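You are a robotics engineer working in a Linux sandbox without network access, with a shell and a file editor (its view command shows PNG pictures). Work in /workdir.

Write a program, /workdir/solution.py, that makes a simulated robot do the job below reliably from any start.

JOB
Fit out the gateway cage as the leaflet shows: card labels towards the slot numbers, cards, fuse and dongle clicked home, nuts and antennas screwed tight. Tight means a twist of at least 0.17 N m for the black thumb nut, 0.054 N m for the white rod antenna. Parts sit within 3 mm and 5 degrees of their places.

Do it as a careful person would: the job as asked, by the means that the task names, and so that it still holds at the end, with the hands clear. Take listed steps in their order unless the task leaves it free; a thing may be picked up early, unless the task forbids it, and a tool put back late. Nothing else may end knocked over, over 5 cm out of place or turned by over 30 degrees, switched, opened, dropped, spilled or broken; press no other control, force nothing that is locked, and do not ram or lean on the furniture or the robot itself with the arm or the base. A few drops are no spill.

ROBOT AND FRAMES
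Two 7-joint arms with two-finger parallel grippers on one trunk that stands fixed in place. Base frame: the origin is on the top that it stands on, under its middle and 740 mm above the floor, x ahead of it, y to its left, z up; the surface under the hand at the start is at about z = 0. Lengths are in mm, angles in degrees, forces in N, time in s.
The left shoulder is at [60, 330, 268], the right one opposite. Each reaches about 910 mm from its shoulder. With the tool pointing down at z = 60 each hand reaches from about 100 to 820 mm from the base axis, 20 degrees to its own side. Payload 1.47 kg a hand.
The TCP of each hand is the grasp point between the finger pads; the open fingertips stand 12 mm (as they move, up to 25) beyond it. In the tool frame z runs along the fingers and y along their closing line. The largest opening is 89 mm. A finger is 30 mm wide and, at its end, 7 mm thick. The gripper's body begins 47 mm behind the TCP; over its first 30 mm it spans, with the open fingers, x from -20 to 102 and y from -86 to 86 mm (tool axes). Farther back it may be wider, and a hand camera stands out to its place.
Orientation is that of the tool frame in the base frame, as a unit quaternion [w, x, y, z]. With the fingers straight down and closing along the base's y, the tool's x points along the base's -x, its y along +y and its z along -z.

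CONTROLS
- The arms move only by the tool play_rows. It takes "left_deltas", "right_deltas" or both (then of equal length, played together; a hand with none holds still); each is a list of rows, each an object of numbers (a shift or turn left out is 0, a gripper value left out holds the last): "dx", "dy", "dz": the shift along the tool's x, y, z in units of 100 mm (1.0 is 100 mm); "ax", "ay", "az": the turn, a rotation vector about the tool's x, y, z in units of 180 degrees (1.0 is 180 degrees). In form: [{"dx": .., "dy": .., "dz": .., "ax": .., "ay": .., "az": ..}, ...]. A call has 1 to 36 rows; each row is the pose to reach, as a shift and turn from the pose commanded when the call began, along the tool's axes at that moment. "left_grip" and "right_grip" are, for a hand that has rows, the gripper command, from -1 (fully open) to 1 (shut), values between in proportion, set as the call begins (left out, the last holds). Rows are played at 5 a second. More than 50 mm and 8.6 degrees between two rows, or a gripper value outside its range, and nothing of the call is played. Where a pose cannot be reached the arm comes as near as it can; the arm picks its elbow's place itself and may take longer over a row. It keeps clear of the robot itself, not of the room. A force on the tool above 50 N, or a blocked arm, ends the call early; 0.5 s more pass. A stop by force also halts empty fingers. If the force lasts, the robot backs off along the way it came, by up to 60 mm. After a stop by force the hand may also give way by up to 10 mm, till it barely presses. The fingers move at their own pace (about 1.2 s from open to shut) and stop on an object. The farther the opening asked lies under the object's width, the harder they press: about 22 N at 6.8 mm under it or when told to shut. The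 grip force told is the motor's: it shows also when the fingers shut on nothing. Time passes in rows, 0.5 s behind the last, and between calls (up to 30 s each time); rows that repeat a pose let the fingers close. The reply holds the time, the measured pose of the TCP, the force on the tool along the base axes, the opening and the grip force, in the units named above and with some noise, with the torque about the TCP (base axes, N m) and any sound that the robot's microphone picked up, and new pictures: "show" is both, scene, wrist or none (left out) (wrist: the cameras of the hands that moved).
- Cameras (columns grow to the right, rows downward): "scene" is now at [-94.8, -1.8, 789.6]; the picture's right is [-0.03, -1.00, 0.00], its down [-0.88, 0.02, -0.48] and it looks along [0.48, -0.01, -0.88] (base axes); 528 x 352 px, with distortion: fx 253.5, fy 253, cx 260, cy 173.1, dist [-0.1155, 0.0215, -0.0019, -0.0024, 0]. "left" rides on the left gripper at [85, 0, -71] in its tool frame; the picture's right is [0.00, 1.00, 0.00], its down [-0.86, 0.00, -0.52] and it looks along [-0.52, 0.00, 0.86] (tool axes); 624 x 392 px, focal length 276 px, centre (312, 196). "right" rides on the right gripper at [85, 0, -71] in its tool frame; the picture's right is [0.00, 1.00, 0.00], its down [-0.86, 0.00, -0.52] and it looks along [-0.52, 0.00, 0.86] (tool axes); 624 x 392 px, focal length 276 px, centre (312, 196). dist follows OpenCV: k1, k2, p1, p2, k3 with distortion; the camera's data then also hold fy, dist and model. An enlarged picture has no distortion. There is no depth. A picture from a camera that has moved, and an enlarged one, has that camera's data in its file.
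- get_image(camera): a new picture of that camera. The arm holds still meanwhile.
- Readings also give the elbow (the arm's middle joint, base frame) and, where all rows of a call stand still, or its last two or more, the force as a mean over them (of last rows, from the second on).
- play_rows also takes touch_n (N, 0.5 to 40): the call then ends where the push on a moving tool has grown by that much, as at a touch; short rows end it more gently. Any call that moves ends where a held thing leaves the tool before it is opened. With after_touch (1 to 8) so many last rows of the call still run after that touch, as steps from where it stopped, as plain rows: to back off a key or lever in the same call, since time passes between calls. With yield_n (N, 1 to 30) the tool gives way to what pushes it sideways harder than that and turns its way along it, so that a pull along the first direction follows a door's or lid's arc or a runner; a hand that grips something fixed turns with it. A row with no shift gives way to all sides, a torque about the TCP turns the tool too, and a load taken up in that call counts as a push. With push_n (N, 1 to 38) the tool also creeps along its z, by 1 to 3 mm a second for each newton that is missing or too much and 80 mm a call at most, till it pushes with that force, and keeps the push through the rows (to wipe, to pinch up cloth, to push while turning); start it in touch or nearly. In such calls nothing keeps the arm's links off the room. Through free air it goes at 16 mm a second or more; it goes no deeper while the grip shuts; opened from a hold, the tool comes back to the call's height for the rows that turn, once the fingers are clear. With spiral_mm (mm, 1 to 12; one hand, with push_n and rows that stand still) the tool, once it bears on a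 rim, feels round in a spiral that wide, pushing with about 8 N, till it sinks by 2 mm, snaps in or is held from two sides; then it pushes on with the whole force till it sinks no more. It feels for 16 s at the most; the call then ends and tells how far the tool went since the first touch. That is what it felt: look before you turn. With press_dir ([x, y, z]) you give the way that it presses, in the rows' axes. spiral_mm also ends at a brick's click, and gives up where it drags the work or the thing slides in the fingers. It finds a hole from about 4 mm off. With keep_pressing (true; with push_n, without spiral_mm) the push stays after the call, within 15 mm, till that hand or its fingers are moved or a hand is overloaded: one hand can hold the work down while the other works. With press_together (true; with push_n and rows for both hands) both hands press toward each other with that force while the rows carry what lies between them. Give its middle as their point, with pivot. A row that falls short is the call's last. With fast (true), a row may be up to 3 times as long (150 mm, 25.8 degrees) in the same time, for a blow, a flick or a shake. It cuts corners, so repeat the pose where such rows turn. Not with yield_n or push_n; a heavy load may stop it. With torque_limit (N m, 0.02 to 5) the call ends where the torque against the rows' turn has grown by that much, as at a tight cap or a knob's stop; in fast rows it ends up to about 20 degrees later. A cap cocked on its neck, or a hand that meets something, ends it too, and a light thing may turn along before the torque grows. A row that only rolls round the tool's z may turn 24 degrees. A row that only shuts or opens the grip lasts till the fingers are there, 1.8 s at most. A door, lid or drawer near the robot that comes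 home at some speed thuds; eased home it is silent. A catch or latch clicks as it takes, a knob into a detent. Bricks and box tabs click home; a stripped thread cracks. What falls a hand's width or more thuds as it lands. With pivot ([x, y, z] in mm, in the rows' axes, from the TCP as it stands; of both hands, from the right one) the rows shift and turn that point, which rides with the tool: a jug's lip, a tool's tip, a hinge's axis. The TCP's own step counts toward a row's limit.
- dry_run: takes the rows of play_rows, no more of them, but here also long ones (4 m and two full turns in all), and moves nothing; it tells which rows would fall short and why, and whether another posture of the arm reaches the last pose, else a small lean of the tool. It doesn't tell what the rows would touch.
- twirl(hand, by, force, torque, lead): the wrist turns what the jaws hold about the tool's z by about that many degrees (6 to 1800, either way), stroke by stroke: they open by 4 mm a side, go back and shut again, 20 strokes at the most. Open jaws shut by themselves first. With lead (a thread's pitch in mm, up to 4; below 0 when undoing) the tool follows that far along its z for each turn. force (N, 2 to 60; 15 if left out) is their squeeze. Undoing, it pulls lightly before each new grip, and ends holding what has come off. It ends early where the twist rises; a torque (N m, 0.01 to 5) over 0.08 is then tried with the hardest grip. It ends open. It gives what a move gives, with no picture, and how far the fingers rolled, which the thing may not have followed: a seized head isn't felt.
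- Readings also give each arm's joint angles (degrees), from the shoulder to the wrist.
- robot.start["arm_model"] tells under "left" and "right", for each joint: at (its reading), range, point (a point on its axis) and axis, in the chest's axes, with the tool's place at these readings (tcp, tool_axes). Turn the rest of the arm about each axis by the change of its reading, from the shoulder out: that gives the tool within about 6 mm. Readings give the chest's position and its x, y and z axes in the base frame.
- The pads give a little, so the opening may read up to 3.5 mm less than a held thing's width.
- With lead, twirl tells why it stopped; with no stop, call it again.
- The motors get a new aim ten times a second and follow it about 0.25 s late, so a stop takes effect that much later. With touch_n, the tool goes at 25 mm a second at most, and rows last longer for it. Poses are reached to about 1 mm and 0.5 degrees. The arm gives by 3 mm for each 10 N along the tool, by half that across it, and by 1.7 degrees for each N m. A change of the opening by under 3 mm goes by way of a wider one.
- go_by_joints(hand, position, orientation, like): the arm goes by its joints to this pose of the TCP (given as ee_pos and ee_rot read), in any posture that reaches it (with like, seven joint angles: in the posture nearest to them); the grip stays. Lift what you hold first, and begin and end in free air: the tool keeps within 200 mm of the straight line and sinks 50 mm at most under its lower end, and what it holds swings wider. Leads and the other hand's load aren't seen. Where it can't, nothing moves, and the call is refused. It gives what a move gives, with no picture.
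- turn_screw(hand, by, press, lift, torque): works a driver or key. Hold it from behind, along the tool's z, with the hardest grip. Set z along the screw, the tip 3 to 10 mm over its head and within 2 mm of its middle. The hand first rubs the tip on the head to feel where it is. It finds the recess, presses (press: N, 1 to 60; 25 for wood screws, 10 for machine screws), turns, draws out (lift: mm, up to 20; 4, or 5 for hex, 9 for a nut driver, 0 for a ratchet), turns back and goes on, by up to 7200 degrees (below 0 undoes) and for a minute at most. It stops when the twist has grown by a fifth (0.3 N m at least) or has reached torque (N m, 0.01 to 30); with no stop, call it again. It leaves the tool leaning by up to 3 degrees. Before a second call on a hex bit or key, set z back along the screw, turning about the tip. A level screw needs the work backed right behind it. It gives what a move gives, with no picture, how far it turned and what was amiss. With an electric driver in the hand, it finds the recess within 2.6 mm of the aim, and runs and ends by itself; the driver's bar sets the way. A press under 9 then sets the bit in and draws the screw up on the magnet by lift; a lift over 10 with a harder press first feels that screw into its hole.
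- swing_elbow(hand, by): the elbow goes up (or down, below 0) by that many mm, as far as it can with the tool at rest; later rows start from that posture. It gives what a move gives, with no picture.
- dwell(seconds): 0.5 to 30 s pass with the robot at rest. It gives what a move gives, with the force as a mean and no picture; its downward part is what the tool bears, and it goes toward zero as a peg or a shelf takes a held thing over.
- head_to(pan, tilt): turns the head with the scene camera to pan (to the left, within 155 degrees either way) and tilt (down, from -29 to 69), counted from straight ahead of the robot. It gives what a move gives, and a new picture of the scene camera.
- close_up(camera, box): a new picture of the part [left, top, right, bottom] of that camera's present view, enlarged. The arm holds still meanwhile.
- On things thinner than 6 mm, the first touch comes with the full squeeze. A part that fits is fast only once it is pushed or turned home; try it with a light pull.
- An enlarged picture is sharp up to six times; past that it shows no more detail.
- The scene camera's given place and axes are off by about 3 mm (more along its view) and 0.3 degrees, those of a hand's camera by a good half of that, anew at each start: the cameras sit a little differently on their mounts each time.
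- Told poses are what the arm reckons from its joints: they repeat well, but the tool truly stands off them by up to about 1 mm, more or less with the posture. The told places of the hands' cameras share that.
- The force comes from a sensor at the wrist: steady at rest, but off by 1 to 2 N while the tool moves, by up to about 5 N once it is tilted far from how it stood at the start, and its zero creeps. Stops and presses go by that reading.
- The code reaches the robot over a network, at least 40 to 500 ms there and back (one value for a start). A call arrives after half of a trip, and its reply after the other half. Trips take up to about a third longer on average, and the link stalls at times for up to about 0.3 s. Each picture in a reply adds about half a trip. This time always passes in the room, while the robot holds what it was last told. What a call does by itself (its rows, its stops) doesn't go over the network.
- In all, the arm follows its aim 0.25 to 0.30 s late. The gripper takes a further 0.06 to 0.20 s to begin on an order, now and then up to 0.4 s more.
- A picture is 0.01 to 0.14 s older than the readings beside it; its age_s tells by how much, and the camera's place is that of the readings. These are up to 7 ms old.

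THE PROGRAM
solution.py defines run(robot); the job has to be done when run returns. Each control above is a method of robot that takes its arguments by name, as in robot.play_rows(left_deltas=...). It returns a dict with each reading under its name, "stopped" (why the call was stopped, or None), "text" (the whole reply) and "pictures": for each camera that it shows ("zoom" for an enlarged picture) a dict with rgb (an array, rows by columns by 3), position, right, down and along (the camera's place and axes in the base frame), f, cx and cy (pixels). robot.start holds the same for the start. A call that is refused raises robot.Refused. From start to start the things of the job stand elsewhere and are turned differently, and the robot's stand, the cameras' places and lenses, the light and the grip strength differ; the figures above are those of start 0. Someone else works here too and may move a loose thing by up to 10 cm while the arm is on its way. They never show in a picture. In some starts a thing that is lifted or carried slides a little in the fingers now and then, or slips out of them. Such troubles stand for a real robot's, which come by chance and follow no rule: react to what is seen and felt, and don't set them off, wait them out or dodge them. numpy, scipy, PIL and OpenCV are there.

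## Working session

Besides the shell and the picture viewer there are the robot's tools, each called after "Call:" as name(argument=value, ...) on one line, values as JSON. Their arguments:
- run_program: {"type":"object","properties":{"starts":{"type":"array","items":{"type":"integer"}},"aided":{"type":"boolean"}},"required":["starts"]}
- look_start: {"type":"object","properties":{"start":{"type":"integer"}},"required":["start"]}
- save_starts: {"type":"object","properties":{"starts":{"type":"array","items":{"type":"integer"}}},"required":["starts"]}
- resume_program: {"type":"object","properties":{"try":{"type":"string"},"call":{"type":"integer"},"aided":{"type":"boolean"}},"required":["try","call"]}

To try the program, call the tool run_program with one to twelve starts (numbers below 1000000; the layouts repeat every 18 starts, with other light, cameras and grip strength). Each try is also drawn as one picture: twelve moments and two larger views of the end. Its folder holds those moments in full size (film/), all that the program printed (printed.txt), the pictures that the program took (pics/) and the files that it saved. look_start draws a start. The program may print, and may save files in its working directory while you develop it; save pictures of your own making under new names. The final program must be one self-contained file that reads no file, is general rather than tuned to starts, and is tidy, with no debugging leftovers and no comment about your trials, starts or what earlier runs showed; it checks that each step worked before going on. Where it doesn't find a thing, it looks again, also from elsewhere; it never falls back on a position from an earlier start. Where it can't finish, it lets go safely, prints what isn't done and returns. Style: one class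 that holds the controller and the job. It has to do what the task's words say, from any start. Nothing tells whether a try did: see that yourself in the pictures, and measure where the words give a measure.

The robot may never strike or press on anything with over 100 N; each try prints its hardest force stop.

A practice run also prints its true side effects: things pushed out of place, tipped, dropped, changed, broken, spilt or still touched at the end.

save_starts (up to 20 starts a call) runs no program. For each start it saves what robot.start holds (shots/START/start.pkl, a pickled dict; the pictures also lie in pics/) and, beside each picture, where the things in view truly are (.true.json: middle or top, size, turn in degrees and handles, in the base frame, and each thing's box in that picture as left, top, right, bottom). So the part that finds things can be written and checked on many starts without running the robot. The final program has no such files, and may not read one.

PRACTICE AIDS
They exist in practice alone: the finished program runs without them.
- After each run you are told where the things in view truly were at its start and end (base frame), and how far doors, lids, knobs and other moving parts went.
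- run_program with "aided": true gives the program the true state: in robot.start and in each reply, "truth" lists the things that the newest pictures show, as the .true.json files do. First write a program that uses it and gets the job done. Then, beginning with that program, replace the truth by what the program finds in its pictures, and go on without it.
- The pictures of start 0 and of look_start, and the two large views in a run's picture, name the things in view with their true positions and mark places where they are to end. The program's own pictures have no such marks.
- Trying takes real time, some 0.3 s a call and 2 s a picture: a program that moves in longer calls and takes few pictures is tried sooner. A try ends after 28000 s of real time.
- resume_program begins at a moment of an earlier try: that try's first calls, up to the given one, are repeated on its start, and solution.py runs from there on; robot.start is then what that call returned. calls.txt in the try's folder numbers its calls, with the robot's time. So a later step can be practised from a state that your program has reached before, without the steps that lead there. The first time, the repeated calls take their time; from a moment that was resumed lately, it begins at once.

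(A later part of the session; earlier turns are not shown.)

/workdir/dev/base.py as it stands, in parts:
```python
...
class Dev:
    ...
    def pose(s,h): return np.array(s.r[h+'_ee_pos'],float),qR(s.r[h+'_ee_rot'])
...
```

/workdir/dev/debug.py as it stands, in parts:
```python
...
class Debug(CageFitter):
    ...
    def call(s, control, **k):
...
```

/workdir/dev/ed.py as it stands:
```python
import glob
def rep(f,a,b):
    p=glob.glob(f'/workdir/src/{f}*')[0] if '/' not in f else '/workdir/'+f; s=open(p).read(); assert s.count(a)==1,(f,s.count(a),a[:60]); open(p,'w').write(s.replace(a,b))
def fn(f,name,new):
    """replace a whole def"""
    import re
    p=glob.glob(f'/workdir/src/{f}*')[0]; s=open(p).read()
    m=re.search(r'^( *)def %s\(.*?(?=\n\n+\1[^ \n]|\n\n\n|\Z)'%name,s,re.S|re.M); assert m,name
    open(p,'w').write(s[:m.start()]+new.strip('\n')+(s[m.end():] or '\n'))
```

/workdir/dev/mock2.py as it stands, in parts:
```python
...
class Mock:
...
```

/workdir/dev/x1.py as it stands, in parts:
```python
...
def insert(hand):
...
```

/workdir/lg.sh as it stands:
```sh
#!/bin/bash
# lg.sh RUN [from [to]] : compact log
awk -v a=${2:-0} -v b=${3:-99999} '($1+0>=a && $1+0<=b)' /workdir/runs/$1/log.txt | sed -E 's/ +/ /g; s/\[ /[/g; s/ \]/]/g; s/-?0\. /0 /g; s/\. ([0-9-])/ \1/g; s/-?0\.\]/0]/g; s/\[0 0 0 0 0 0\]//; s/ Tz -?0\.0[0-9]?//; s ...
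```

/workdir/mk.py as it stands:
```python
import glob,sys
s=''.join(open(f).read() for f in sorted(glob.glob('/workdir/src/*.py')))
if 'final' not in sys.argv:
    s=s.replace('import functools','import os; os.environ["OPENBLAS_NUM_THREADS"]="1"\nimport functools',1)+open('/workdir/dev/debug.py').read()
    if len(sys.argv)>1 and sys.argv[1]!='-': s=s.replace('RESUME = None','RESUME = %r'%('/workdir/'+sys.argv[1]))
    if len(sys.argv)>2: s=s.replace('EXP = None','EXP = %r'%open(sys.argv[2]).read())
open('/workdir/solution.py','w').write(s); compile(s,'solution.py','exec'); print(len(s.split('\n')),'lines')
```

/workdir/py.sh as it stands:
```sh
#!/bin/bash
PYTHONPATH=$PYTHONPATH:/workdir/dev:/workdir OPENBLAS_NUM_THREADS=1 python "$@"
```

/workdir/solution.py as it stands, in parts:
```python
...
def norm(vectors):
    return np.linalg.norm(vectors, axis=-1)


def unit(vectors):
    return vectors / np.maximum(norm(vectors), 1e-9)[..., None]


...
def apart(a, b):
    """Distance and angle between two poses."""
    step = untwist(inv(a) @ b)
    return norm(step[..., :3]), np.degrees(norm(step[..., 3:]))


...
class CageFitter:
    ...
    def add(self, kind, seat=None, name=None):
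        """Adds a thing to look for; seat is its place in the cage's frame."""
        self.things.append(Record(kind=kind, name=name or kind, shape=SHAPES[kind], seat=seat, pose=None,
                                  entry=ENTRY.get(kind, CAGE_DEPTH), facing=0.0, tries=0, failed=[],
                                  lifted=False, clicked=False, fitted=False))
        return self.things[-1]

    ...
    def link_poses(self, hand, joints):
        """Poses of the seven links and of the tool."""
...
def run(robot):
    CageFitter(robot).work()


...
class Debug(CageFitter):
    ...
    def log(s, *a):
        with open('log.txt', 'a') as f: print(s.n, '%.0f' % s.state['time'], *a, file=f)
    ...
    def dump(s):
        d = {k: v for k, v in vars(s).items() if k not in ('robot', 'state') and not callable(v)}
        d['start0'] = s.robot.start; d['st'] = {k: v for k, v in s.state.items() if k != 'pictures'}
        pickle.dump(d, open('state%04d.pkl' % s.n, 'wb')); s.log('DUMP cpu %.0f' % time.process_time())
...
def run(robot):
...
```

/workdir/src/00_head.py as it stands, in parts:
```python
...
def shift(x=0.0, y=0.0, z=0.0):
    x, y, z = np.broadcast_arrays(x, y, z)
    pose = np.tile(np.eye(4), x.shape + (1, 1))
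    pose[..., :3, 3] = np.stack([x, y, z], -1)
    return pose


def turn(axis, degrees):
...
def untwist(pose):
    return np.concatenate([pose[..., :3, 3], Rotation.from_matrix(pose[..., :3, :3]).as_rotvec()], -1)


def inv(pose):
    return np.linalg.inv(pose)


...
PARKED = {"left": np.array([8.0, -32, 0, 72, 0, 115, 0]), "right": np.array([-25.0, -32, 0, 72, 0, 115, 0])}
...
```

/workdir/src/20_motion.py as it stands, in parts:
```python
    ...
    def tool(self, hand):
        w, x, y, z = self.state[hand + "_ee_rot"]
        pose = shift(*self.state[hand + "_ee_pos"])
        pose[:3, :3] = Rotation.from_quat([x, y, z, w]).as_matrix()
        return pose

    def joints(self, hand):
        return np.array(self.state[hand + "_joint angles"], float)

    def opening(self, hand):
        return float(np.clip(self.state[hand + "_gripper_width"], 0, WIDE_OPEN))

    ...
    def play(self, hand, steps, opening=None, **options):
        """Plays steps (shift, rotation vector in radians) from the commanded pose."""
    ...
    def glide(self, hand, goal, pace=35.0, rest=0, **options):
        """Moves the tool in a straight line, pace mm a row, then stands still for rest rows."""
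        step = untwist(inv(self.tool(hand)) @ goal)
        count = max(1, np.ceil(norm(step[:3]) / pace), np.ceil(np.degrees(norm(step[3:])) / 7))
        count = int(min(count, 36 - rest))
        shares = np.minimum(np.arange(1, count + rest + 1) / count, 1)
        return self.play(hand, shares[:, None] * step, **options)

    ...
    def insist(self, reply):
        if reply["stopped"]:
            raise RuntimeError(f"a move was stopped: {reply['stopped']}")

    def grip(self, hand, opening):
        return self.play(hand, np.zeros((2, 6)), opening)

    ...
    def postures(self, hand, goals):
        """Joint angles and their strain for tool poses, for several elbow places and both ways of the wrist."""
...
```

```bash
cd /workdir && grep -E "RES" runs/030_start18/log.txt | sed -E 's/ +/ /g' | cut -c1-100; grep WHY runs/030_start18/log.txt | cut -d' ' -f3- | sort | uniq -c
```

```text
3 11 RES back True [-1.8 -0.1 1.4 0.2 1.1 0.9 -1.1]
4 13 RES 1111111 True [-2. 0.1 1.8 0. -0.1 0.3 0.3]
5 15 RES back True [-1.3 0.1 1.1 0.1 0.2 0.4 0. ]
6 17 RES 0000010 True [-0.9 0. 0.9 0.1 0.2 0.1 0.2]
7 18 RES back True [ 0.6 -0.5 -0.3 0.7 -1.5 0.1 1.5]
8 20 RES 0000100 True [-2.5 0.1 2.2 0.7 -2.3 0.5 2.9]
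9 22 RES back True [ 0.3 -0.1 0. 0.3 -1.1 -0.2 1.3]
10 24 RES 0000110 True [-2.1 0.1 1.7 0. 0.9 0.7 -0.4]
11 26 RES back True [-1.3 -0.1 1.1 0.2 0.5 0.5 -0.3]
12 27 RES 1111001 True [ 0.5 0.2 -0.5 -0.3 0.3 -0.3 -0.3]
13 29 RES back True [-0.5 -0.2 0.5 0.5 -0.7 0.3 0.8]
14 30 RES 1111011 True [-2.4 0. 2.3 0.1 -0.5 0.1 0.9]
15 32 RES back True [-0.8 -0.3 0.7 0.5 -0.5 0.4 0.4]
16 34 RES 1111101 True [-1. 0.2 1. -0.3 0.8 0.1 -0.5]
17 36 RES back True [-2. 0. 1.5 -0.1 1.7 0.5 -1.6]
18 38 RES 0000111 True [-2.6 0.3 2.2 -0.1 0. 0.8 0.5]
19 40 RES back True [-1.4 0. 0.8 -0.3 2.2 0.7 -2.5]
23 44 RES pieces [1, 1, 1, 1]
24 47 RES park True
25 51 RES back True [-1.3 0.1 0.9 0.1 0.9 0.7 -0.6]
26 53 RES 1111111 True [-1.8 0.1 1.2 -0.1 1.3 0.7 -1. ]
27 55 RES back True [-1. 0.1 0.3 -0.4 2.5 0.7 -2.7]
28 57 RES 0000010 True [-2.6 0.2 1.9 0.4 0.8 1.4 0.4]
29 59 RES back True [-0.8 0.1 0.3 -0.2 1.3 0.8 -1.5]
30 61 RES 0000100 True [-0.3 0.2 0.3 -0.4 1.2 0.2 -1. ]
31 63 RES back True [-1.1 0.4 0.6 -0.5 2.5 0.7 -2.4]
32 64 RES 0000110 True [-3.1 0.5 2.2 -0.2 2.9 1.7 -1.9]
33 66 RES back True [-0.7 0.2 0.4 -0.2 1.2 0.3 -0.8]
34 68 RES 1111001 True [ 0.7 0. -0.6 0. -0.3 -0.2 -0.1]
35 69 RES back True [-1.3 0.1 0.7 0. 1. 0.8 -0.7]
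36 71 RES 1111011 True [-0.2 -0.1 0.2 0. -0.3 -0.1 0.2]
37 73 RES back True [-0.9 0. 0.4 0.2 0.5 0.8 -0.6]
38 75 RES 1111101 True [ 0.5 0.1 -0.3 -0.2 0.3 -0.1 -0.3]
39 77 RES back True [-1.2 0. 0.6 -0.1 1.3 0.8 -1. ]
40 79 RES 0000111 True [-2.7 0.5 1.9 -0.3 2.2 1.5 -1.1]
41 81 RES back True [-0.9 0. 0.1 -0.3 2.3 0.9 -2.2]
46 87 RES pieces [1, 1, 1, 1, 1]
47 90 RES park True
48 93 RES back True [ 1.1 -0.4 -0.8 0.8 2.1 0.5 -2.3]
49 95 RES 1111111 True [-1.4 -0.2 1.7 -0.1 0. 0.4 0.1]
50 97 RES back True [ 0.4 -0.7 0. 0.5 0.6 0.9 -1.2]
51 99 RES 0000010 True [-0.6 -2. 1.4 0.2 -1.1 1.5 -0.4]
52 101 RES back True [-0.2 1.1 -0.2 -1.3 -3.6 -0.9 4.3]
53 103 RES 0000100 True [ 0.6 -0.6 0.3 0.9 4.6 0.4 -4.9]
54 105 RES back True [ 0.2 0.1 -0.2 0. 0. -0.2 0.1]
55 107 RES 0000110 True [-0.2 -1. 0.4 0.1 -1.6 0.1 0.9]
56 109 RES back True [ 0.8 -0.2 -0.8 0.8 2.3 0.1 -2.4]
57 111 RES 1111001 True [-0.3 -0.3 0.5 0.7 1.8 0.3 -2. ]
58 113 RES back True [ 0.2 -0.2 -0.1 0.5 1.5 0.1 -1.7]
59 115 RES 1111011 True [-2.7 -0.3 3.1 0. -0.1 0.6 -0.3]
60 117 RES back True [ 0. -0.4 0.3 -0.2 -1.1 0.5 1. ]
61 118 RES 1111101 True [ 1.3 0.4 -2.1 -1.3 -5.3 0.1 5.7]
62 120 RES back True [ 0. -2. 0.9 0.8 1.1 1.8 -2.5]
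63 122 RES 0000111 True [-0.3 -0.6 0.5 0. -1. 0.4 0.7]
64 124 RES back True [ 0.5 1. -0.9 -0.1 0.4 -0.8 0.1]
68 129 RES pieces [1, 1, 1, 1]
69 132 RES park True
```

```bash
cd /workdir && cat > dev/t17.py <<'E'
import sys,glob,re,pickle
sys.path.insert(0,'/workdir')
from solution import *
from mock2 import Mock
J=CageFitter(Mock(0))
D=[]
for f in sorted(glob.glob('runs/*/log.txt')):
    q={'l':None,'r':None}; last='l'; hold={'l':0,'r':0}; part=''
    L=open(f).read().split('\n')
    for i,l in enumerate(L):
        if ' PART ' in l: part=l.split(' PART ')[1][:6]
        m=re.match(r'(\d+) (\d+)\s+\. (go_b|play|twir|swin) (l|r) \[([^\]]*)\].* w (\S+) (\S+)',l)
        if m:
            h=last=m[4]; hold[h]=float(m[6])>0.8 and float(m[7])>5
            if m[3]=='go_b':
                g=np.array(m[5].split(),float)
                if q[h] is not None: D.append((f,int(m[1]),h,q[h],g,0,hold[h],part))
                q[h]=g
            elif m[3]=='play' and abs(np.array(m[5].split(),float)).max()<1: pass
            else: q[h]=None
        m=re.match(r'(\d+) (\d+) REFUSED go_by_joints \[([^\]]*)\]',l)
        if m and q[last] is not None:
            nx=next((re.match(r'\d+ \d+\s+\. go_b (l|r)',x)[1] for x in L[i:] if ' . go_b' in x),last)
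            if nx==last: D.append((f,int(m[1]),last,q[last],np.array(m[3].split(),float),1,hold[last],part))
R=[];seen=set()
for f,n,h,a,b,r,hd,part in D:
    k=(h,tuple(a),tuple(b))
    if k in seen: continue
    seen.add(k)
    hand='left' if h=='l' else 'right'
    Q=np.linspace(a,b,60); LP=J.link_poses(hand,Q); P=LP[-1]; p=P[:,:3,3]
    d=unit(p[-1]-p[0]); t=np.clip((p-p[0])@d,0,norm(p[-1]-p[0])); dev=norm(p-p[0]-t[:,None]*d).max()
    g=P[:,2,:3]; tilt=np.degrees(np.arccos(np.clip(g@g[0],-1,1)))
    R.append(Record(run=f[5:-8],n=n,h=h,a=a,b=b,r=r,hd=hd,part=part,dev=dev,exc=tilt.max()-tilt[-1],tilt=tilt[-1],ang=apart(P[0],P[-1])[1],dist=apart(P[0],P[-1])[0],cross=a[5]*b[5]<0,p=p,dz=p[-1,2]-p[0,2]))
pickle.dump(R,open('data/gbj.pkl','wb'))
for hd in (0,1):
  for c in (0,1): X_=[x.r for x in R if x.hd==hd and x.cross==c]; print('held',hd,'cross',c,sum(X_),len(X_))
def sh(x): print(x.run[:3]+x.run[9:],x.n,x.h,x.part,x.a.astype(int),x.b.astype(int),'dev %.0f exc %.0f tilt %.0f ang %.0f dist %.0f'%(x.dev,x.exc,x.tilt,x.ang,x.dist))
print('refused empty'); [sh(x) for x in R if x.r and not x.hd and x.n%3==0]
print('accepted held cross'); [sh(x) for x in R if not x.r and x.hd and x.cross]
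print('refused held'); [sh(x) for x in [x for x in R if x.r and x.hd][::8]]
E
python mk.py >/dev/null; ./py.sh dev/t17.py | sed -E 's/ +/ /g'
```

```text
held 0 cross 0 21 7436
held 0 cross 1 0 118
held 1 cross 0 5 351
held 1 cross 1 129 159
refused empty
02111 342 l black [ 32 -12 14 102 11 75 80] [ 65 5 15 126 16 41 114] dev 41 exc 0 tilt 18 ang 19 dist 375
02111 348 l black [ 41 -8 13 106 11 68 78] [ 45 6 35 126 14 41 116] dev 27 exc 0 tilt 18 ang 25 dist 303
02918 468 l yellow [ 5 -32 1 72 1 115 59] [ 78 -1 0 129 4 52 -20] dev 173 exc 0 tilt 22 ang 149 dist 657
02918 474 l yellow [ 33 -20 2 94 2 91 4] [ 78 -1 0 129 4 52 -20] dev 68 exc 0 tilt 14 ang 66 dist 463
02929 339 l black [ 40 -10 11 104 10 72 51] [ 65 5 15 125 16 42 114] dev 32 exc 0 tilt 23 ang 47 dist 333
02929 348 l black [ 44 2 17 106 4 73 -25] [ 59 12 15 113 3 66 -62] dev 7 exc 0 tilt 8 ang 50 dist 163
accepted held cross
0183 274 r fan [ 13 2 18 107 20 38 -46] [ 51 24 17 136 19 -46 -105] dev 60 exc 0 tilt 63 ang 84 dist 331
0184 571 r orange [ 70 -7 -6 114 -9 52 -60] [ 71 28 -20 129 -8 -41 -106] dev 35 exc 0 tilt 48 ang 61 dist 201
0184 754 r green [-16 -9 6 116 10 47 53] [ 47 24 22 135 20 -46 103] dev 150 exc 0 tilt 50 ang 52 dist 665
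0202 350 r red ca [ 64 -5 0 111 -1 47 1] [ 72 28 -20 129 -8 -41 -106] dev 36 exc 0 tilt 79 ang 118 dist 209
0202 695 r green [ -8 -8 6 115 11 51 53] [ 50 24 19 136 20 -46 104] dev 130 exc 0 tilt 48 ang 49 dist 590
0205 656 r yellow [-10 -8 13 116 22 28 40] [ 50 24 18 136 19 -46 105] dev 107 exc 0 tilt 46 ang 47 dist 598
0205 793 r blue c [ 51 12 -5 114 -13 25 -73] [ 71 28 -19 129 -8 -41 -107] dev 25 exc 0 tilt 38 ang 54 dist 124
0206 480 r orange [ 25 -14 -7 112 -7 48 -40] [ 48 4 -10 126 -14 -4 -90] dev 34 exc 0 tilt 41 ang 79 dist 287
0206 1012 r antenn [ 13 -33 -22 133 97 -2 122] [ 8 -34 -17 130 73 18 104] dev 10 exc 0 tilt 41 ang 48 dist 109
02113 260 l green [ 25 -9 1 113 -26 22 -50] [ 46 6 -11 130 -22 -17 -81] dev 19 exc 0 tilt 16 ang 41 dist 238
02113 675 l green [ 43 6 -7 131 -17 -4 -10] [ 26 -32 0 147 0 66 -63] dev 41 exc 0 tilt 48 ang 54 dist 314
02114 676 r green [ 36 10 15 127 18 -8 2] [ 42 1 7 132 8 13 44] dev 5 exc 0 tilt 28 ang 36 dist 75
02115 317 l red ca [ 37 1 -9 121 61 -6 -76] [ 55 16 3 111 23 34 -79] dev 66 exc 0 tilt 37 ang 84 dist 464
0219 156 r fan [ -57 -35 13 132 -109 -14 80] [-38 -32 9 131 -88 4 56] dev 4 exc 0 tilt 6 ang 6 dist 71
0219 354 r black [ 41 12 18 132 22 -16 -4] [ 28 -5 5 116 10 33 16] dev 26 exc 0 tilt 17 ang 28 dist 251
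02918 911 l nut 2 [ 68 -15 -11 132 107 -5 -33] [ 66 -13 -9 126 85 10 -42] dev 6 exc 0 tilt 23 ang 35 dist 102
02922 465 r orange [ 69 -7 -5 114 -8 52 -60] [ 72 28 -20 129 -8 -41 -106] dev 33 exc 0 tilt 49 ang 62 dist 199
02922 600 r blue c [ 19 -1 26 105 -32 17 -97] [ 42 28 17 129 7 -41 -132] dev 47 exc 2 tilt 12 ang 19 dist 328
02923 265 r green [-80 -16 11 124 -92 4 5] [ -69 -7 -5 120 -108 -13 -2] dev 4 exc 0 tilt 14 ang 24 dist 67
02923 492 r yellow [-71 -14 18 131 -83 -6 87] [ -1 -11 9 118 -29 29 104] dev 73 exc 0 tilt 52 ang 52 dist 460
02923 602 r blue c [ 51 12 -5 114 -14 25 -73] [ 72 28 -21 129 -8 -41 -106] dev 24 exc 0 tilt 38 ang 53 dist 115
02927 198 r fan [-48 -32 21 136 -92 -4 56] [-41 -28 20 122 -58 14 52] dev 5 exc 0 tilt 29 ang 33 dist 139
02927 337 r green [ 35 11 13 125 19 -7 -2] [ 37 -10 4 123 8 42 63] dev 8 exc 0 tilt 43 ang 61 dist 132
02927 849 l yellow [ 90 12 -66 118 -92 -3 41] [ 73 -3 -32 100 -52 53 43] dev 43 exc 0 tilt 29 ang 57 dist 196
02927 930 r yellow [ 34 9 10 124 14 -3 -1] [ 6 -21 1 103 3 72 31] dev 63 exc 0 tilt 27 ang 56 dist 425
02927 1093 r blue c [ 54 0 -9 129 -14 10 -71] [ 59 19 -18 145 -18 -50 -108] dev 21 exc 0 tilt 34 ang 47 dist 89
02929 382 r black [ 74 -34 -29 146 113 -4 -93] [ 48 -30 -21 134 85 27 -78] dev 11 exc 0 tilt 19 ang 22 dist 172
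02929 1046 l nut 1 [ 70 -37 -6 144 91 -1 73] [ -7 0 7 130 0 52 30] dev 104 exc 0 tilt 71 ang 99 dist 490
02934 259 r green [ 42 10 -4 117 -13 23 -78] [ 71 28 -19 129 -8 -41 -106] dev 30 exc 0 tilt 36 ang 55 dist 206
02934 1034 r antenn [ 49 -31 -20 127 101 3 -77] [ 105 -32 -42 144 156 -62 -132] dev 87 exc 0 tilt 83 ang 87 dist 464
refused held
02113 257 l green [ 14 -22 6 99 -33 54 -22] [ 61 19 -20 144 -18 -50 -107] dev 119 exc 0 tilt 50 ang 105 dist 559
02918 876 l nut 2 [ 72 -20 -15 138 124 -19 -54] [ 61 -13 -9 121 79 17 -37] dev 25 exc 0 tilt 23 ang 43 dist 234
02918 890 l nut 2 [ 72 -20 -15 138 124 -19 -54] [ 66 0 -7 117 55 26 -97] dev 62 exc 0 tilt 68 ang 124 dist 254
02918 905 l nut 2 [ 68 -15 -11 132 107 -5 -33] [ 66 20 0 104 -1 56 126] dev 123 exc 1 tilt 61 ang 71 dist 258
02923 261 r green [-80 -16 11 124 -92 4 5] [-140 -11 20 143 -152 -52 40] dev 84 exc 0 tilt 65 ang 65 dist 471
02923 480 r yellow [ -89 -20 23 138 -107 -24 122] [-10 -14 9 131 -31 16 83] dev 89 exc 0 tilt 17 ang 24 dist 409
02923 488 r yellow [ -89 -20 23 138 -107 -24 122] [-17 -14 23 105 -10 50 -11] dev 163 exc 0 tilt 42 ang 82 dist 480
02927 190 r fan [ -77 -37 18 142 -149 -50 114] [-27 -28 26 133 -45 28 7] dev 69 exc 8 tilt 39 ang 47 dist 340
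02927 203 r fan [ -9 -35 31 89 44 2 70] [-10 -10 47 96 92 -28 106] dev 42 exc 0 tilt 96 ang 97 dist 379
02927 815 l yellow [ 115 16 -92 126 -101 -28 37] [ 93 11 -42 111 -57 37 40] dev 24 exc 2 tilt 11 ang 50 dist 110
02927 829 l yellow [105 15 -82 121 -95 -15 39] [ 44 -22 -24 130 -2 49 98] dev 104 exc 0 tilt 76 ang 174 dist 207
02927 927 r yellow [ 30 11 15 123 14 -6 -6] [ 33 -29 0 145 -1 64 124] dev 8 exc 2 tilt 51 ang 131 dist 339
02929 379 r black [ 74 -34 -29 146 113 -4 -93] [ -9 -4 0 143 41 95 -92] dev 48 exc 0 tilt 21 ang 64 dist 225
02929 1013 l nut 1 [ 92 -45 -13 148 110 -16 83] [ 80 -40 -10 138 82 10 60] dev 8 exc 0 tilt 48 ang 54 dist 141
02929 1023 l nut 1 [ 92 -45 -13 148 110 -16 83] [ 94 -17 -15 147 -6 52 35] dev 137 exc 7 tilt 67 ang 178 dist 273
02929 1037 l nut 1 [ 92 -45 -13 148 110 -16 83] [ 9 -7 -2 131 17 43 32] dev 124 exc 2 tilt 78 ang 106 dist 415
02934 1023 r antenn [ 21 -40 -14 131 43 45 -81] [ 88 -33 -36 141 133 -40 -72] dev 80 exc 0 tilt 62 ang 94 dist 290
```

```bash
cd /workdir && cat > dev/x5.py <<'E'
def go(h,q):
    q=np.array(q,float); pose=s.link_poses(h,q)[-1]; x,y,z,w=Rotation.from_matrix(pose[:3,:3]).as_quat().tolist()
    try: s.call("go_by_joints",hand=h,position=pose[:3,3].tolist(),orientation=[w,x,y,z],like=q.tolist()); return True
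    except s.robot.Refused as e: return False
def pieces(h,q,step):
    a=s.joints(h)
    return ''.join(str(int(go(h,p))) for p in np.linspace(a,q,int(abs(a-q).max()/step)+2)[1:])
def rows(h,q):
    a=s.joints(h); P=s.link_poses(h,np.linspace(a,q,25)[1:])[-1]
    s.play(h,[untwist(inv(s.tool(h))@p) for p in P]); return s.joints(h)-q
h='left'
go('right',PARKED['right']); go(h,PARKED[h])
T=shift(189,-47,170)@turn(Z,90)@turn(X,180)
j,st=s.postures(h,T); s.grip(h,40); go(h,j[st.argmin()])
s.glide(h,shift(z=-140)@T,pace=15,touch_n=6); s.grip(h,0); s.glide(h,T,pace=15)
s.log('RES held',s.opening(h))
for a,b in (([72,-20,-15,138,124,-19,-54],[61,-13,-9,121,79,17,-37]),([92,-45,-13,148,110,-16,83],[66,-35,-3,131,60,30,61]),([105,15,-82,121,-95,-15,39],[70,9,-36,108,-47,30,66])):
    a,b=np.array(a,float),np.array(b,float)
    s.log('RES to b',go(h,b) or pieces(h,b,6),s.joints(h)-b)
    for step in (100,20,12,6):
        for q in (a,b):
            if abs(s.joints(h)-q).max()>6: s.log('RES',step,int(q[5]),pieces(h,q,step),s.joints(h)-q)
    for q in (a,b): s.log('RES rows',int(q[5]),rows(h,q))
s.log('RES held',s.opening(h))
E
python mk.py - dev/x5.py
```

```text
2034 lines
```

Call:
run_program(starts=[18], aided=true)

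```text
start 18: the program ran to its end; ended at 188 s after 117 calls; force stops 0; side effects: cc nut is still touched; picture: runs/031_start18/film.png
truly, at the start (base frame, mm): gateway cage middle [336.0, -60.0, 51.0], turned -90.0 degrees; white dust filter middle [408.0, -421.0, 48.0], turned -90.0 degrees; fan cassette middle [397.0, -336.0, 48.0], turned -36.0 degrees; lock bar middle [264.0, 224.0, 16.0], turned -90.0 degrees; red supply card middle [408.0, 185.0, 48.0], turned -90.0 degrees; green input card middle [206.0, -186.0, 12.0], turned 167.0 degrees; yellow radio card middle [488.0, 351.0, 49.0], turned 133.0 degrees; black logic card middle [429.0, -201.0, 38.0], turned -89.0 degrees; green input card middle [359.0, 130.0, 48.0], turned -72.0 degrees; blue network card middle [485.0, 60.0, 12.0], turned -25.0 degrees; orange radio card middle [408.0, 225.0, 48.0], turned -90.0 degrees; black thumb nut middle [189.0, -47.0, 9.0], turned -115.0 degrees; black thumb nut middle [163.0, 207.0, 9.0], turned 164.0 degrees; brown fuse carrier middle [486.0, -75.0, 17.0], turned -39.0 degrees; purple licence dongle middle [286.0, -370.0, 26.0], turned -90.0 degrees; white rod antenna middle [286.0, -265.0, 36.0], turned -90.0 degrees
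truly, at the end (base frame, mm): gateway cage middle [336.0, -60.0, 51.0], turned -90.0 degrees; white dust filter middle [408.0, -421.0, 48.0], turned -90.0 degrees; fan cassette middle [397.0, -336.0, 48.0], turned -36.0 degrees; lock bar middle [264.0, 224.0, 16.0], turned -90.0 degrees; red supply card middle [408.0, 185.0, 48.0], turned -90.0 degrees; green input card middle [206.0, -186.0, 12.0], turned 167.0 degrees; yellow radio card middle [488.0, 351.0, 49.0], turned 133.0 degrees; black logic card middle [429.0, -201.0, 38.0], turned -89.0 degrees; green input card middle [359.0, 130.0, 48.0], turned -72.0 degrees; blue network card middle [485.0, 60.0, 12.0], turned -25.0 degrees; orange radio card middle [408.0, 225.0, 48.0], turned -90.0 degrees; black thumb nut middle [163.0, 207.0, 9.0], turned 164.0 degrees; brown fuse carrier middle [486.0, -75.0, 17.0], turned -39.0 degrees; purple licence dongle middle [286.0, -370.0, 26.0], turned -90.0 degrees; white rod antenna middle [286.0, -265.0, 36.0], turned -90.0 degrees; white rod antenna middle [286.0, -315.0, 36.0], turned -90.0 degrees
```

```bash
cd /workdir && grep -E "RES" runs/031_start18/log.txt | sed -E 's/ +/ /g' | cut -c1-100
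```

```text
7 25 RES held 22.0
8 29 RES to b True [-0.8 0. 0.6 0. -0.5 0.3 0.6]
9 29 RES 100 -19 0 [-11.8 7. 6.6 -17. -45.5 36.3 17.6]
12 34 RES 20 -19 111 [-1.1 0.1 1. -0.1 1. 0.1 -0.9]
15 37 RES 20 17 111 [-0.8 0. 0.7 0.1 0. 0.1 0.1]
19 42 RES 12 -19 1111 [-1.5 0.1 1.2 0.2 0.4 0.5 -0.4]
23 47 RES 12 17 1111 [ 0.6 -0.1 -0.5 0.1 0.9 -0.4 -0.9]
31 56 RES 6 -19 11111111 [-1.3 -0.1 0.9 0.1 1.2 0.6 -1.2]
39 65 RES 6 17 11111111 [ 0.2 0. -0.2 0. 0.3 -0.1 -0.3]
40 70 RES rows -19 [ 13.4 -2.7 -9.9 2.4 -11.9 -4.3 11.1]
41 76 RES rows 17 [ 9.4 -0.5 -8.1 0.3 -1.7 -2. 0.3]
42 79 RES to b True [-1.8 0. 1.3 0. 1.8 0.6 -1.2]
43 79 RES 100 -16 0 [-27.8 10. 11.3 -17. -48.2 46.6 -23.2]
46 83 RES 20 -16 111 [-0.7 0.2 0.5 -0.1 1.1 0.4 -0.8]
49 87 RES 20 30 111 [-1.8 0.1 1.2 -0.2 1.1 0.9 -0.8]
54 93 RES 12 -16 11111 [-0.2 0.1 0. -0.3 1.3 0.2 -1.3]
59 99 RES 12 30 11111 [-2. 0.2 1.3 -0.4 0.9 1.1 -0.5]
68 109 RES 6 -16 111111111 [-0.4 -0.1 0.7 0.6 -1.4 0. 1.9]
77 119 RES 6 30 111111111 [-1.1 0. 0.7 -0.2 0.5 0.6 0.1]
78 124 RES rows -16 [-25.5 -1.5 17.2 8.9 -27.9 17.6 35.2]
79 130 RES rows 30 [10.6 -0.8 -7.1 0.8 -8.1 -4.9 5.1]
80 133 RES to b True [-1.1 -0.1 1.1 0. -0.4 0. 0.3]
81 133 RES 100 -15 0 [-36.1 -6.1 47.1 -13. 47.6 45. 27.3]
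84 137 RES 20 -15 111 [-0.4 -1.8 1.2 0.5 0.7 1.4 -1.8]
87 141 RES 20 30 111 [-1.8 -0.3 2. 0. -0.5 0.2 0.2]
92 147 RES 12 -15 11111 [-0.3 -1.1 1. -0.1 -0.8 0.8 0.3]
97 155 RES 12 30 11111 [-2.8 -0.3 3.1 0. -1. 0.3 0.7]
106 166 RES 6 -15 111111111 [ 0.1 0.5 -0.2 -0.8 -2.2 -0.4 2.9]
115 176 RES 6 30 111111111 [ 1.1 0.3 -1.1 -0.3 0.5 0.3 -0.4]
116 182 RES rows -15 [-36.3 -11.9 41.6 2.8 2.1 11.3 -9.7]
117 188 RES rows 30 [-1. -0.3 1.2 0. -0.8 0.1 0.1]
117 188 RES held 22.0
```

```bash
cd /workdir && ./py.sh - <<'E'
from ed import *
fn('20','travel','''
    def swing(self, hand, goal, splits=5):
        """Turns the joints evenly into a posture, by halves where that is refused; tells whether they got there."""
        pose = self.link_poses(hand, goal)[-1]
        x, y, z, w = Rotation.from_matrix(pose[:3, :3]).as_quat().tolist()
        try:
            self.insist(self.call("go_by_joints", hand=hand, position=pose[:3, 3].tolist(),
                                  orientation=[w, x, y, z], like=goal.tolist()))
        except self.robot.Refused:
            return splits > 0 and all(self.swing(hand, half, splits - 1) for half in ((self.joints(hand) + goal) / 2, goal))
        return True

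    def travel(self, hand, goal):
        """Brings the arm into a posture through free air; tells whether there was a way."""
        route = self.route(hand, goal)
        return route is not None and all(self.swing(hand, joints) for joints in route)
''')
E
W=170 ./lg.sh 029_start27 505 620 | grep -vE "go_b|JUDGE (cage)|OFF" | awk 'NR<=200' | cut -c1-175
```

```text
505 786 l [0 -3.4 0.1 -2 0 0] {push_n: 6} @ [491.2 254 103.7] F [4.7 -4.7 -6.8] w 12.0 25.1
506 788 l [0 -3.4 0 -2 0 0] {push_n: 6} @ [489.3 259.4 104.] F [3.3 0.4 -4.4] w 12.4 24.8 Tz 0.13
507 789 l [0 -3.4 0.1 -2 0 0] {push_n: 6} @ [487.6 259.9 104.1] F [4.8 -2.7 -4.7] w 12.4 24.3
508 791 l [0 -3.4 0.1 -2 0 0] {push_n: 6} @ [485.8 261 104.3] F [7.6 -6.2 -6.2] w 12.9 24.9
509 792 l [0 -3.5 0 -2 0 0] {push_n: 6} @ [484 262 104.5] F [9.3 -9.5 -6.] w 13.1 25.0 Tz 0.11
510 794 l [0 -3.5 -0.1 -2 0 0] {push_n: 6} @ [482.9 263 104.5] F [10.6 -10.5 -5.3] w 13.6 24.6 Tz 0.15
511 795 l [0 -3.5 -0.1 -2 0 0] {push_n: 6} @ [480.8 265.3 104.7] F [11.6 -11.6 -5.1] w 13.6 24.7 Tz 0.21
512 796 l [0 -3.5 -0.2 -2 0 0] {push_n: 6} @ [478.5 267.5 104.7] F [11.1 -13.4 -4.5] w 14.0 25.2 Tz 0.32
513 798 l [0 -3.5 -0.2 -2 0 0] {push_n: 6} @ [474 274.1 108.] F [3.2 -5.5 0.8] w 15.6 21.8 Tz 0.52
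514 799 l [0 -3.7 -0.1 -2 0 0] {push_n: 6} @ [471.3 275.2 108.3] F [6.3 -8 -5.8] w 14.7 24.7 Tz 0.63
515 801 l [0.1 -3.7 -0.1 -2 0 0] {push_n: 6} @ [469.5 277 108.9] F [8.7 -10.7 -4.3] w 14.7 25.0 Tz 0.77
516 802 l [0.1 -3.8 -0.2 -2 0 0] {push_n: 6} @ [467.8 278.4 110.2] F [8.3 -12.1 -4.8] w 14.7 24.7 Tz 0.7
517 806 r [0 0 -150 0 0 0]  @ [452.4 122.9 152.4] F [0.7 0 0.5] w 0.0 19.6
518 808 l [-1.2 42.4 -95.2 0 0 0]  @ [465.1 284.1 215.7] F [-0.3 0 -2.7] w 13.6 24.6
521 814 SAY the yellow card of slot 3 slipped out of the fingers
527 820 JUDGE tray 2 merit 0.02 score 0.03 n 1044 at [342.9 114.4 17.] up 1.00 fc 2 moved [10.9 -12.8 0 -0.1 0 176.8]
527 820 SAY the yellow card of slot 3 was wedged and has to be grasped anew
527 820 DUMP cpu 127
527 820 PART yellow card of slot 3
533 827 JUDGE yellow card of slot 3 2 merit 0.00 score 0.03 n 827 at [400.5 3 102.7] up 0.90 fc 11 moved [0.7 0 -0.5 -3.9 -3.1 1.6]
559 866 JUDGE yellow card of slot 3 2 merit 0.38 score 0.48 n 849 at [428.8 218.8 51.8] up 1.00 fc 20 moved [0 0.3 -0.3 -1.5 0.6 -179.9]
565 874 JUDGE yellow card of slot 3 2 merit 0.67 score 0.76 n 737 at [429.3 218 52.2] up 1.00 fc 20 moved [0.3 -0.1 0.4 0 -1.5 0]
565 874 PICK yellow card of slot 3 80 left cost 25 w 30.0 44.0 [0 0 6.] [0 0 -1.] [17.7 -5.3 0 145.3 -2.3 39 153.]
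566 877 l  {g0.01} @ [401.8 199.1 212.3] F [-0.6 -0.6 0.3] w 44.4 0.1
568 880 l [-0.3 -1 24.5 0.1 0 0] {touch_n: 8} @ [426.7 216.5 141.9] F [-0.6 -0.7 0.6] w 43.9 0.0
570 882 JUDGE yellow card of slot 3 3 merit 0.69 score 0.81 n 1092 at [429.4 218.1 52.1] up 1.00 fc 20 moved [0 0 -0.1 0 0 0]
570 882 JUDGE yellow card of slot 3 1 merit 0.72 score 0.91 n 360 at [429.4 218.1 52.] up 1.00 fc 20 moved [-0.1 0.1 -0.1 -0.1 -0.1 0]
571 883 l [0.1 0.3 9.1 0.1 -0.1 0.1] {touch_n: 8} @ [426.9 216.2 132.9] F [-0.6 -0.8 0.6] w 43.9 0.0
572 886 l [0.1 0.6 26.8 0.1 -0.1 0.1] {touch_n: 5} @ [428.1 217.7 106.] F [-0.6 -0.7 0.8] w 43.9 0.0
573 886 l [-0.3 -0.4 -0.2 -0.3 -0.1 -0.2]  @ [428.3 217.6 106.4] F [-0.5 -0.7 0.6] w 43.9 0.0
574 888 l  {g1.0} @ [427.8 217 106.5] F [-0.2 0 0.7] w 29.9 25.1
575 890 l [0 0.3 -10 0 0 0] {touch_n: 10} @ [428.3 216.7 115.9] F [-1 -0.6 -3.] w 29.9 25.1
576 891 l [0.6 -0.4 9.4 -0.1 0 0] {touch_n: 8} @ [427.7 217.4 106.5] F [-0.7 -0.9 -0.7] w 29.9 24.4
577 892 l  {g0.14} @ [427.6 217.4 106.5] F [-0.7 -0.7 0.5] w 38.0 0.0
578 894 l [0 0 -35 0 0 0]  @ [426.8 216.6 142.3] F [-0.1 -1 0.5] w 38.0 0.1
581 902 r  {g1.0} @ [263 -424.3 664.8] F [0.1 -0.5 -0.2] w 0.0 19.5
584 911 r [-0.3 1.1 149.6 -0.2 -0.1 0] {touch_n: 6} @ [416.7 118.6 90.6] F [0.5 -0.7 0.8] w 0.0 19.4 | row 11 (right hand): TOUCH 
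584 911 SAY a move was stopped: stopped in row 11 (right hand): the force on the tool changed by as much as was asked; the commanded pose now lies on the rows line, as fa
585 913 r [-21.4 -0.4 -58.3 0 0 0]  @ [415.6 118.2 151.8] F [-0.1 -0.8 -0.1] w 0.0 19.1
585 913 DUMP cpu 140
585 913 PART yellow card of slot 3
594 925 JUDGE yellow card of slot 3 2 merit 0.69 score 0.75 n 851 at [428.7 218.6 51.6] up 1.00 fc 20 moved [-0.4 -0.1 -0.3 0.2 -0.1 0.2]
594 925 PICK yellow card of slot 3 80 left cost 22 w 30.0 44.0 [0 0 6.] [0 0 -1.] [17.6 -5.5 0 145.7 -2.3 38.6 -26.9]
595 928 l  {g0.01} @ [465.5 173.1 187.9] F [-0.5 -0.5 0.5] w 43.9 0.0
597 931 l [0.6 0.9 25.1 0.1 0.1 -0.2] {touch_n: 8} @ [425.9 216.6 141.1] F [-0.3 -0.8 0.8] w 43.9 0.2
599 932 JUDGE yellow card of slot 3 3 merit 0.73 score 0.79 n 1310 at [428.8 218.7 51.7] up 1.00 fc 20 moved [0 0.2 0.1 0.1 0.1 -0.1]
599 932 JUDGE yellow card of slot 3 1 merit 0.84 score 0.92 n 464 at [429.1 218.8 52.1] up 1.00 fc 20 moved [0.1 0.3 0.3 -0.1 0 0]
600 934 l [0.2 -1 7.8 -0.2 -0.1 0.2] {touch_n: 8} @ [427.3 217.6 132.8] F [-0.5 -0.7 0.6] w 43.9 0.1
601 936 l [0 0.5 26.5 -0.1 0 0.2] {touch_n: 5} @ [427.1 217.5 106.] F [-0.6 -0.8 0.6] w 43.9 0.0
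602 937 l [0.1 -0.6 -0.3 -0.1 0.1 -0.3]  @ [428.2 218.3 106.5] F [-0.7 -0.7 0.5] w 43.9 0.0
603 939 l  {g1.0} @ [428.4 217.3 107.1] F [-0.4 -1.2 0.8] w 29.9 25.1
604 940 l [0.1 -0.2 -10 0 0 0] {touch_n: 10} @ [428.5 217.6 115.7] F [-1.3 -1.6 -2.8] w 29.9 25.4
605 942 l [0.1 0.5 8.6 0 0.1 0] {touch_n: 8} @ [428.7 217.4 107.5] F [0.8 0.6 -2.5] w 29.9 25.2
606 943 l  {g0.14} @ [428.2 217.4 108.2] F [-0.6 -0.8 0.6] w 38.0 0.0
607 944 l [0 0 -35 0 0 0]  @ [427.5 216.9 143.4] F [-0.7 -0.7 0.3] w 38.0 0.0
610 952 r  {g1.0} @ [262.1 -424.1 664.4] F [0.6 -0.1 -0.3] w 0.0 18.6
613 961 r [-0.4 -0.1 150.1 0.2 0 0.1] {touch_n: 6} @ [416.1 117 90.6] F [0 -0.8 1.1] w 0.0 19.4 | row 11 (right hand): TOUCH 
613 961 SAY a move was stopped: stopped in row 11 (right hand): the force on the tool changed by as much as was asked; the commanded pose now lies on the rows line, as fa
614 963 r [-21.3 0.1 -58.3 0 0 0]  @ [415.4 117.1 152.3] F [0.5 -0.2 -0.6] w 0.0 19.5
614 963 DUMP cpu 144
614 963 PART yellow card of slot 3
```

```bash
cd /workdir && W=150 ./lg.sh 029_start27 484 504 | grep -vE "JUDGE (cage)|OFF"; echo; W=150 ./lg.sh 029_start27 780 861 | grep -vE "JUDGE (cage)|OFF|REFUSED"; echo; W=150 ./lg.sh 029_start18 395 434 | grep -E "push_n|JUDGE|keep"
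```

```text
484 744 l [-0.2 0.3 24.9 0.2 0.2 -0.1] {touch_n: 8} @ [492.3 252.3 138.6] F [-0.1 -0.8 0.7] w 43.9 0.1
486 745 JUDGE yellow card of slot 3 3 merit 0.71 score 0.77 n 1300 at [492.3 252.4 49.7] up 1.00 fc 20 moved [0 0.1 0.2 0 0.1 0]
486 745 JUDGE yellow card of slot 3 1 merit 0.83 score 0.93 n 458 at [492.3 252.6 49.6] up 1.00 fc 20 moved [-0.2 0.1 -0.1 0 0 0]
487 746 l [-0.1 -1.1 8.3 0 -0.3 0] {touch_n: 8} @ [492.7 253.6 130.3] F [-0.3 -0.7 0.5] w 43.9 0.0
488 749 l [0.3 0.1 26.5 0 0.1 -0.1] {touch_n: 5} @ [492.5 253.1 103.9] F [-0.4 -0.5 0.9] w 43.9 0.0
489 750 l  {g1.0} @ [492.5 253 104.2] F [-0.5 -0.9 0.9] w 29.9 24.8
490 752 l [0 0.1 -10 0 0 0] {touch_n: 10} @ [492.6 253.3 113.2] F [-0.6 -0.5 -3.] w 29.9 25.3 Tz -0.1
491 754 l [0.2 0.2 9 -0.2 0.1 0] {touch_n: 8} @ [493.2 253.1 104.3] F [1.3 1.3 -1.9] w 29.9 24.3
492 755 l  {g0.14} @ [493 252.5 104.6] F [-0.2 -0.6 0.7] w 38.0 0.1
493 756 l [0 0 -35 0 0 0]  @ [493 253.1 140.4] F [-0.1 -0.7 0.3] w 38.0 0.1
494 759 . go_b l [12 -1 -2 129 1 52 52.]  @ [493.1 252.7 163.] F [0 -0.8 0.4] w 38.0 0.0
495 762 r  {g1.0} @ [262 -424.1 665.] F [0.6 -0.4 0.4] w 0.0 19.3
496 764 . go_b r [-17 -23 2 72 0 110 71.]  @ [355.9 -401.4 634.6] F [0.4 -0.3 -0.2] w 0.0 19.5
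497 767 . go_b r [36 33 14 78 -2 75 140]  @ [454.1 123.8 188.1] F [0.3 0.4 -0.4] w 0.0 19.4
498 774 r [-0.3 -0.4 149.9 -0.2 -0.2 0.2] {touch_n: 6} @ [434.7 124.4 39.9] F [0.2 0 0.2] w 0.0 19.8
499 776 r [0.6 -1.6 15.3 0 0.1 -0.1] {touch_n: 4} @ [434.2 123.9 28.5] F [-0.1 -1.1 0.9] w 0.0 19.2 | row 8 (right hand): TOUCH 
500 778 r  {push_n: 33, keep_pressing: True} @ [434.2 124 28.2] F [-9.7 -15.8 34.1] w 0.0 19.3
501 780 l [0.9 -0.2 33.1 0.1 -0.1 0] {touch_n: 8} @ [493.2 253.9 130.3] F [-0.8 -0.4 0.5] w 38.0 0.0
502 782 l [-0.2 0.6 27.1 0.1 0 0] {touch_n: 5} @ [493.6 252.6 103.3] F [-0.2 -0.8 0.8] w 38.0 0.1
503 783 l [0 -0.6 0.1 0.1 0 0]  @ [493.5 252.7 103.5] F [-0.3 -0.7 0.5] w 38.0 0.1
504 785 l  {g1.0} @ [493.2 253.1 103.5] F [0.4 -1.2 0.6] w 12.0 24.8

780 1213 l  {g0.14} @ [428.2 218.5 105.9] F [-0.6 -0.6 -0.3] w 38.0 0.0
781 1214 l [0 0 -35 0 0 0]  @ [426.7 218.2 141.] F [-0.7 -0.7 -0.5] w 38.0 0.1
782 1218 . go_b l [65 31 -70 109 -114 -42 14.]  @ [578 163.7 187.6] F [-0.9 -0.6 -0.2] w 38.0 0.0
783 1219 . go_b l [76 42 -85 113 -135 -68 18.]  @ [428.2 219 166.2] F [-0.6 -0.7 0] w 38.0 0.2
784 1221 r  {g1.0} @ [263 -424.5 665.] F [0.6 -0.4 0.2] w 0.0 19.0
785 1223 . go_b r [44 9 2 113 9 58 -4.]  @ [390.9 53.3 187.5] F [-0.2 -0.7 -0.3] w 0.0 19.2
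786 1230 r [0.8 0 149.4 0.1 0.1 0.1] {touch_n: 6} @ [377.1 69 40] F [0.6 -0.5 0.6] w 0.0 19.4
787 1232 r [-0.8 2.5 15.3 0.2 0.1 0.1] {touch_n: 4} @ [376.7 67.5 28.4] F [0.5 -0.7 0.6] w 0.0 19.3 | row 8 (right hand): TOUCH 
788 1234 r  {push_n: 33, keep_pressing: True} @ [376.7 67.6 28.1] F [-10.7 -17.3 35.6] w 0.0 19.0
789 1236 l [2.2 -0.1 33.3 0 0.1 0.1] {touch_n: 8} @ [427.5 217.2 132.8] F [-0.8 -0.6 -0.3] w 38.0 0.0
790 1238 l [-0.4 0.4 27 0 0.1 0.1] {touch_n: 5} @ [428.4 218.4 105.9] F [-0.8 -0.6 -0.2] w 38.0 0.0
791 1240 l  {g1.0} @ [428.3 218.3 106.1] F [-0.6 -0.6 -0.3] w 12.0 25.1
792 1241 l [0 3.4 0.1 2 0 0] {push_n: 6} @ [426.4 220.4 106.1] F [2.2 -2.2 -6.1] w 12.0 24.8
793 1243 l [0 3.4 0 2 0 0] {push_n: 6} @ [424.5 222.2 106.1] F [2.7 -5.3 -7.] w 12.0 25.1
794 1244 l [0 3.4 0 2 0 0] {push_n: 6} @ [422.8 228 106.5] F [2.4 1.4 -2.8] w 12.9 24.5 Tz 0.29
795 1246 l [0 3.4 0.1 2 0 0] {push_n: 6} @ [420.6 229.4 106.4] F [4 -1.1 -4.3] w 12.9 24.9 Tz 0.29
796 1248 l [0 3.5 0.1 2 0 0] {push_n: 6} @ [418.9 231 106.1] F [5.4 -2.9 -6.4] w 13.1 24.7 Tz 0.25
797 1249 l [0 3.5 0 2 0 0] {push_n: 6} @ [417 232.4 106.5] F [6.2 -4.6 -4.6] w 13.1 24.5 Tz 0.34
798 1250 l [0 3.5 0 2 0 0] {push_n: 6} @ [413.6 235.2 106.9] F [4.1 -3 -6.4] w 13.1 25.6 Tz 0.3
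799 1252 l [0 3.5 0 2 0 0] {push_n: 6} @ [409.8 238.7 107.4] F [0.4 -1 -5.5] w 12.9 24.9 Tz 0.26
800 1253 l [0 3.6 0.1 2 0 0] {push_n: 6} @ [407.2 241.7 110.9] F [-1.2 1.2 -2.2] w 12.4 25.0
801 1255 l [0 3.7 0 2 0 0] {push_n: 6} @ [404.5 244.3 113.9] F [-2 1.3 -0.8] w 12.4 24.8
802 1259 r [0 0 -150 0 0 0]  @ [390.8 54 158.] F [0.5 -0.2 0.2] w 0.0 19.2
803 1261 l [-2.7 -35.9 -98.3 0 0 0]  @ [404.6 244 218.9] F [-0.4 -1 -1.3] w 12.0 25.3
804 1263 . go_b r [37 7 1 111 9 60 -5.]  @ [443.8 12.6 222.] F [1 -0.7 -0.3] w 0.0 19.4
805 1266 . go_b r [-24 -32 0 72 -1 115 -4.]  @ [262.8 -423.5 664.7] F [0.6 0 0] w 0.0 19.4
807 1268 . go_b l [115 16 -92 126 -101 -28 37.]  @ [452.9 -30.7 240.5] F [-0.5 -0.6 -1.5] w 12.0 25.5
816 1271 . go_b l [105 15 -82 121 -95 -15 39.]  @ [529.5 -21.5 274.] F [-0.7 -1.2 -0.7] w 12.0 25.0 Tz 0.14
832 1271 SAY there is no place to put the yellow card of slot 3 down
848 1279 . go_b l [90 12 -66 118 -92 -3 41.]  @ [574.5 -5.8 276.6] F [-1.2 -0.6 -1.1] w 12.0 25.1 Tz 0.12
849 1282 . go_b l [73 -3 -32 100 -52 53 43.]  @ [581.7 37.2 467.3] F [-0.2 -0.8 -1.5] w 12.0 24.6
850 1284 . go_b l [-2 18 36 104 -38 86 46.]  @ [516.9 203.6 205.9] F [-0.1 -0.5 -0.1] w 12.0 25.1
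851 1289 l [0 65.9 94.5 0 0 0] {touch_n: 5} @ [517.2 203.4 90.1] F [-0.3 -0.6 -0.5] w 12.0 24.9
852 1291 l [-0.2 13.9 20.1 -0.3 0 -0.3] {touch_n: 3} @ [517.2 203 88.] F [-0.4 -0.7 -0.1] w 12.0 24.5 | row 3 (left hand): TOUCH 
853 1292 l  {g0.54} @ [517.1 203 87.9] F [-0.3 -0.7 -0.2] w 20.5 0.5
854 1294 l [0 0 -35 0 0 0]  @ [517 183.1 116.7] F [-0.1 -0.5 -0.2] w 20.5 0.0
855 1295 l [0 -22 -31.3 0 0 0]  @ [516.8 183.3 155.2] F [-0.1 -0.6 -0.3] w 20.5 0.0
856 1297 . go_b l [36 -8 0 118 5 81 93.]  @ [359.7 89.8 263.4] F [-0.3 -0.9 -0.1] w 20.5 0.2
859 1302 . go_b l [55 -21 1 132 -6 73 -62.]  @ [277.2 50.7 266.] F [-0.3 -0.9 -0.4] w 20.5 0.0
861 1303 JUDGE tray 2 merit 0.69 score 0.74 n 1149 at [297.9 95.5 17.5] up 1.00 fc 20 moved [-5.5 -1.5 0.5 -0.2 -0.1 0.8]
861 1303 SAY the yellow card of slot 3 was wedged and has to be grasped anew
861 1303 DUMP cpu 201
861 1303 PART yellow card of slot 3

403 710 r  {push_n: 33, keep_pressing: True} @ [400.5 326.5 28.3] F [-10.8 -20.7 28.1] w 0.0 21.5
407 718 l [0 -3.4 0.1 -2 0 0] {push_n: 6} @ [486.4 355.4 104.] F [2.4 1.6 -5.1] w 12.0 27.5 Tz 0.15
408 720 l [0 -3.4 0.1 -2 0 0] {push_n: 6} @ [485.1 356.5 103.8] F [4.7 -1.4 -5.5] w 12.4 27.7
409 722 l [0 -3.4 0.1 -2 0 0] {push_n: 6} @ [483.4 358.7 104.] F [7.6 -0.3 -7.3] w 12.8 28.3 Tz 0.16
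410 723 l [0 -3.4 0.1 -2 0 0] {push_n: 6} @ [481.9 360.8 104.] F [8.1 -3.9 -5.3] w 13.2 28.1 Tz 0.31
411 725 l [0 -3.5 0 -2 0 0] {push_n: 6} @ [480.6 362.7 104.7] F [10.4 -3.6 -6.4] w 13.6 28.1 Tz 0.25
412 726 l [0 -3.5 -0.1 -2 0 0] {push_n: 6} @ [479 364.8 104.6] F [11.7 -5 -5.2] w 13.6 28.0 Tz 0.33
413 728 l [0 -3.5 -0.1 -2 0 0] {push_n: 6} @ [477.4 367.1 104.9] F [12.2 -6.3 -5.2] w 14.0 27.7 Tz 0.39
414 730 l [0 -3.5 -0.1 -2 0 0] {push_n: 6} @ [474.6 369 105.5] F [10.9 -7.4 -3.9] w 14.0 28.1 Tz 0.38
415 731 l [0 -3.6 -0.1 -2 0 0] {push_n: 6} @ [470.6 371.2 106.1] F [7.3 -6.8 -3.] w 14.0 27.6 Tz 0.16
416 733 l [0 -3.6 -0.1 -2 0 0] {push_n: 6} @ [465.6 374.5 106.9] F [2.6 -3.7 -2.7] w 13.2 27.4 Tz 0.1
417 734 l [0 -3.7 -0.1 -2 0 0] {push_n: 6} @ [462.2 381.3 112.] F [-1.9 1.5 -1.1] w 12.8 27.8
434 771 JUDGE tray 2 merit 0.35 score 0.55 n 1049 at [366 236.6 16.5] up 1.00 fc 20 moved [-10.1 9.8 -0.5 -0.2 0.2 1.8]
```

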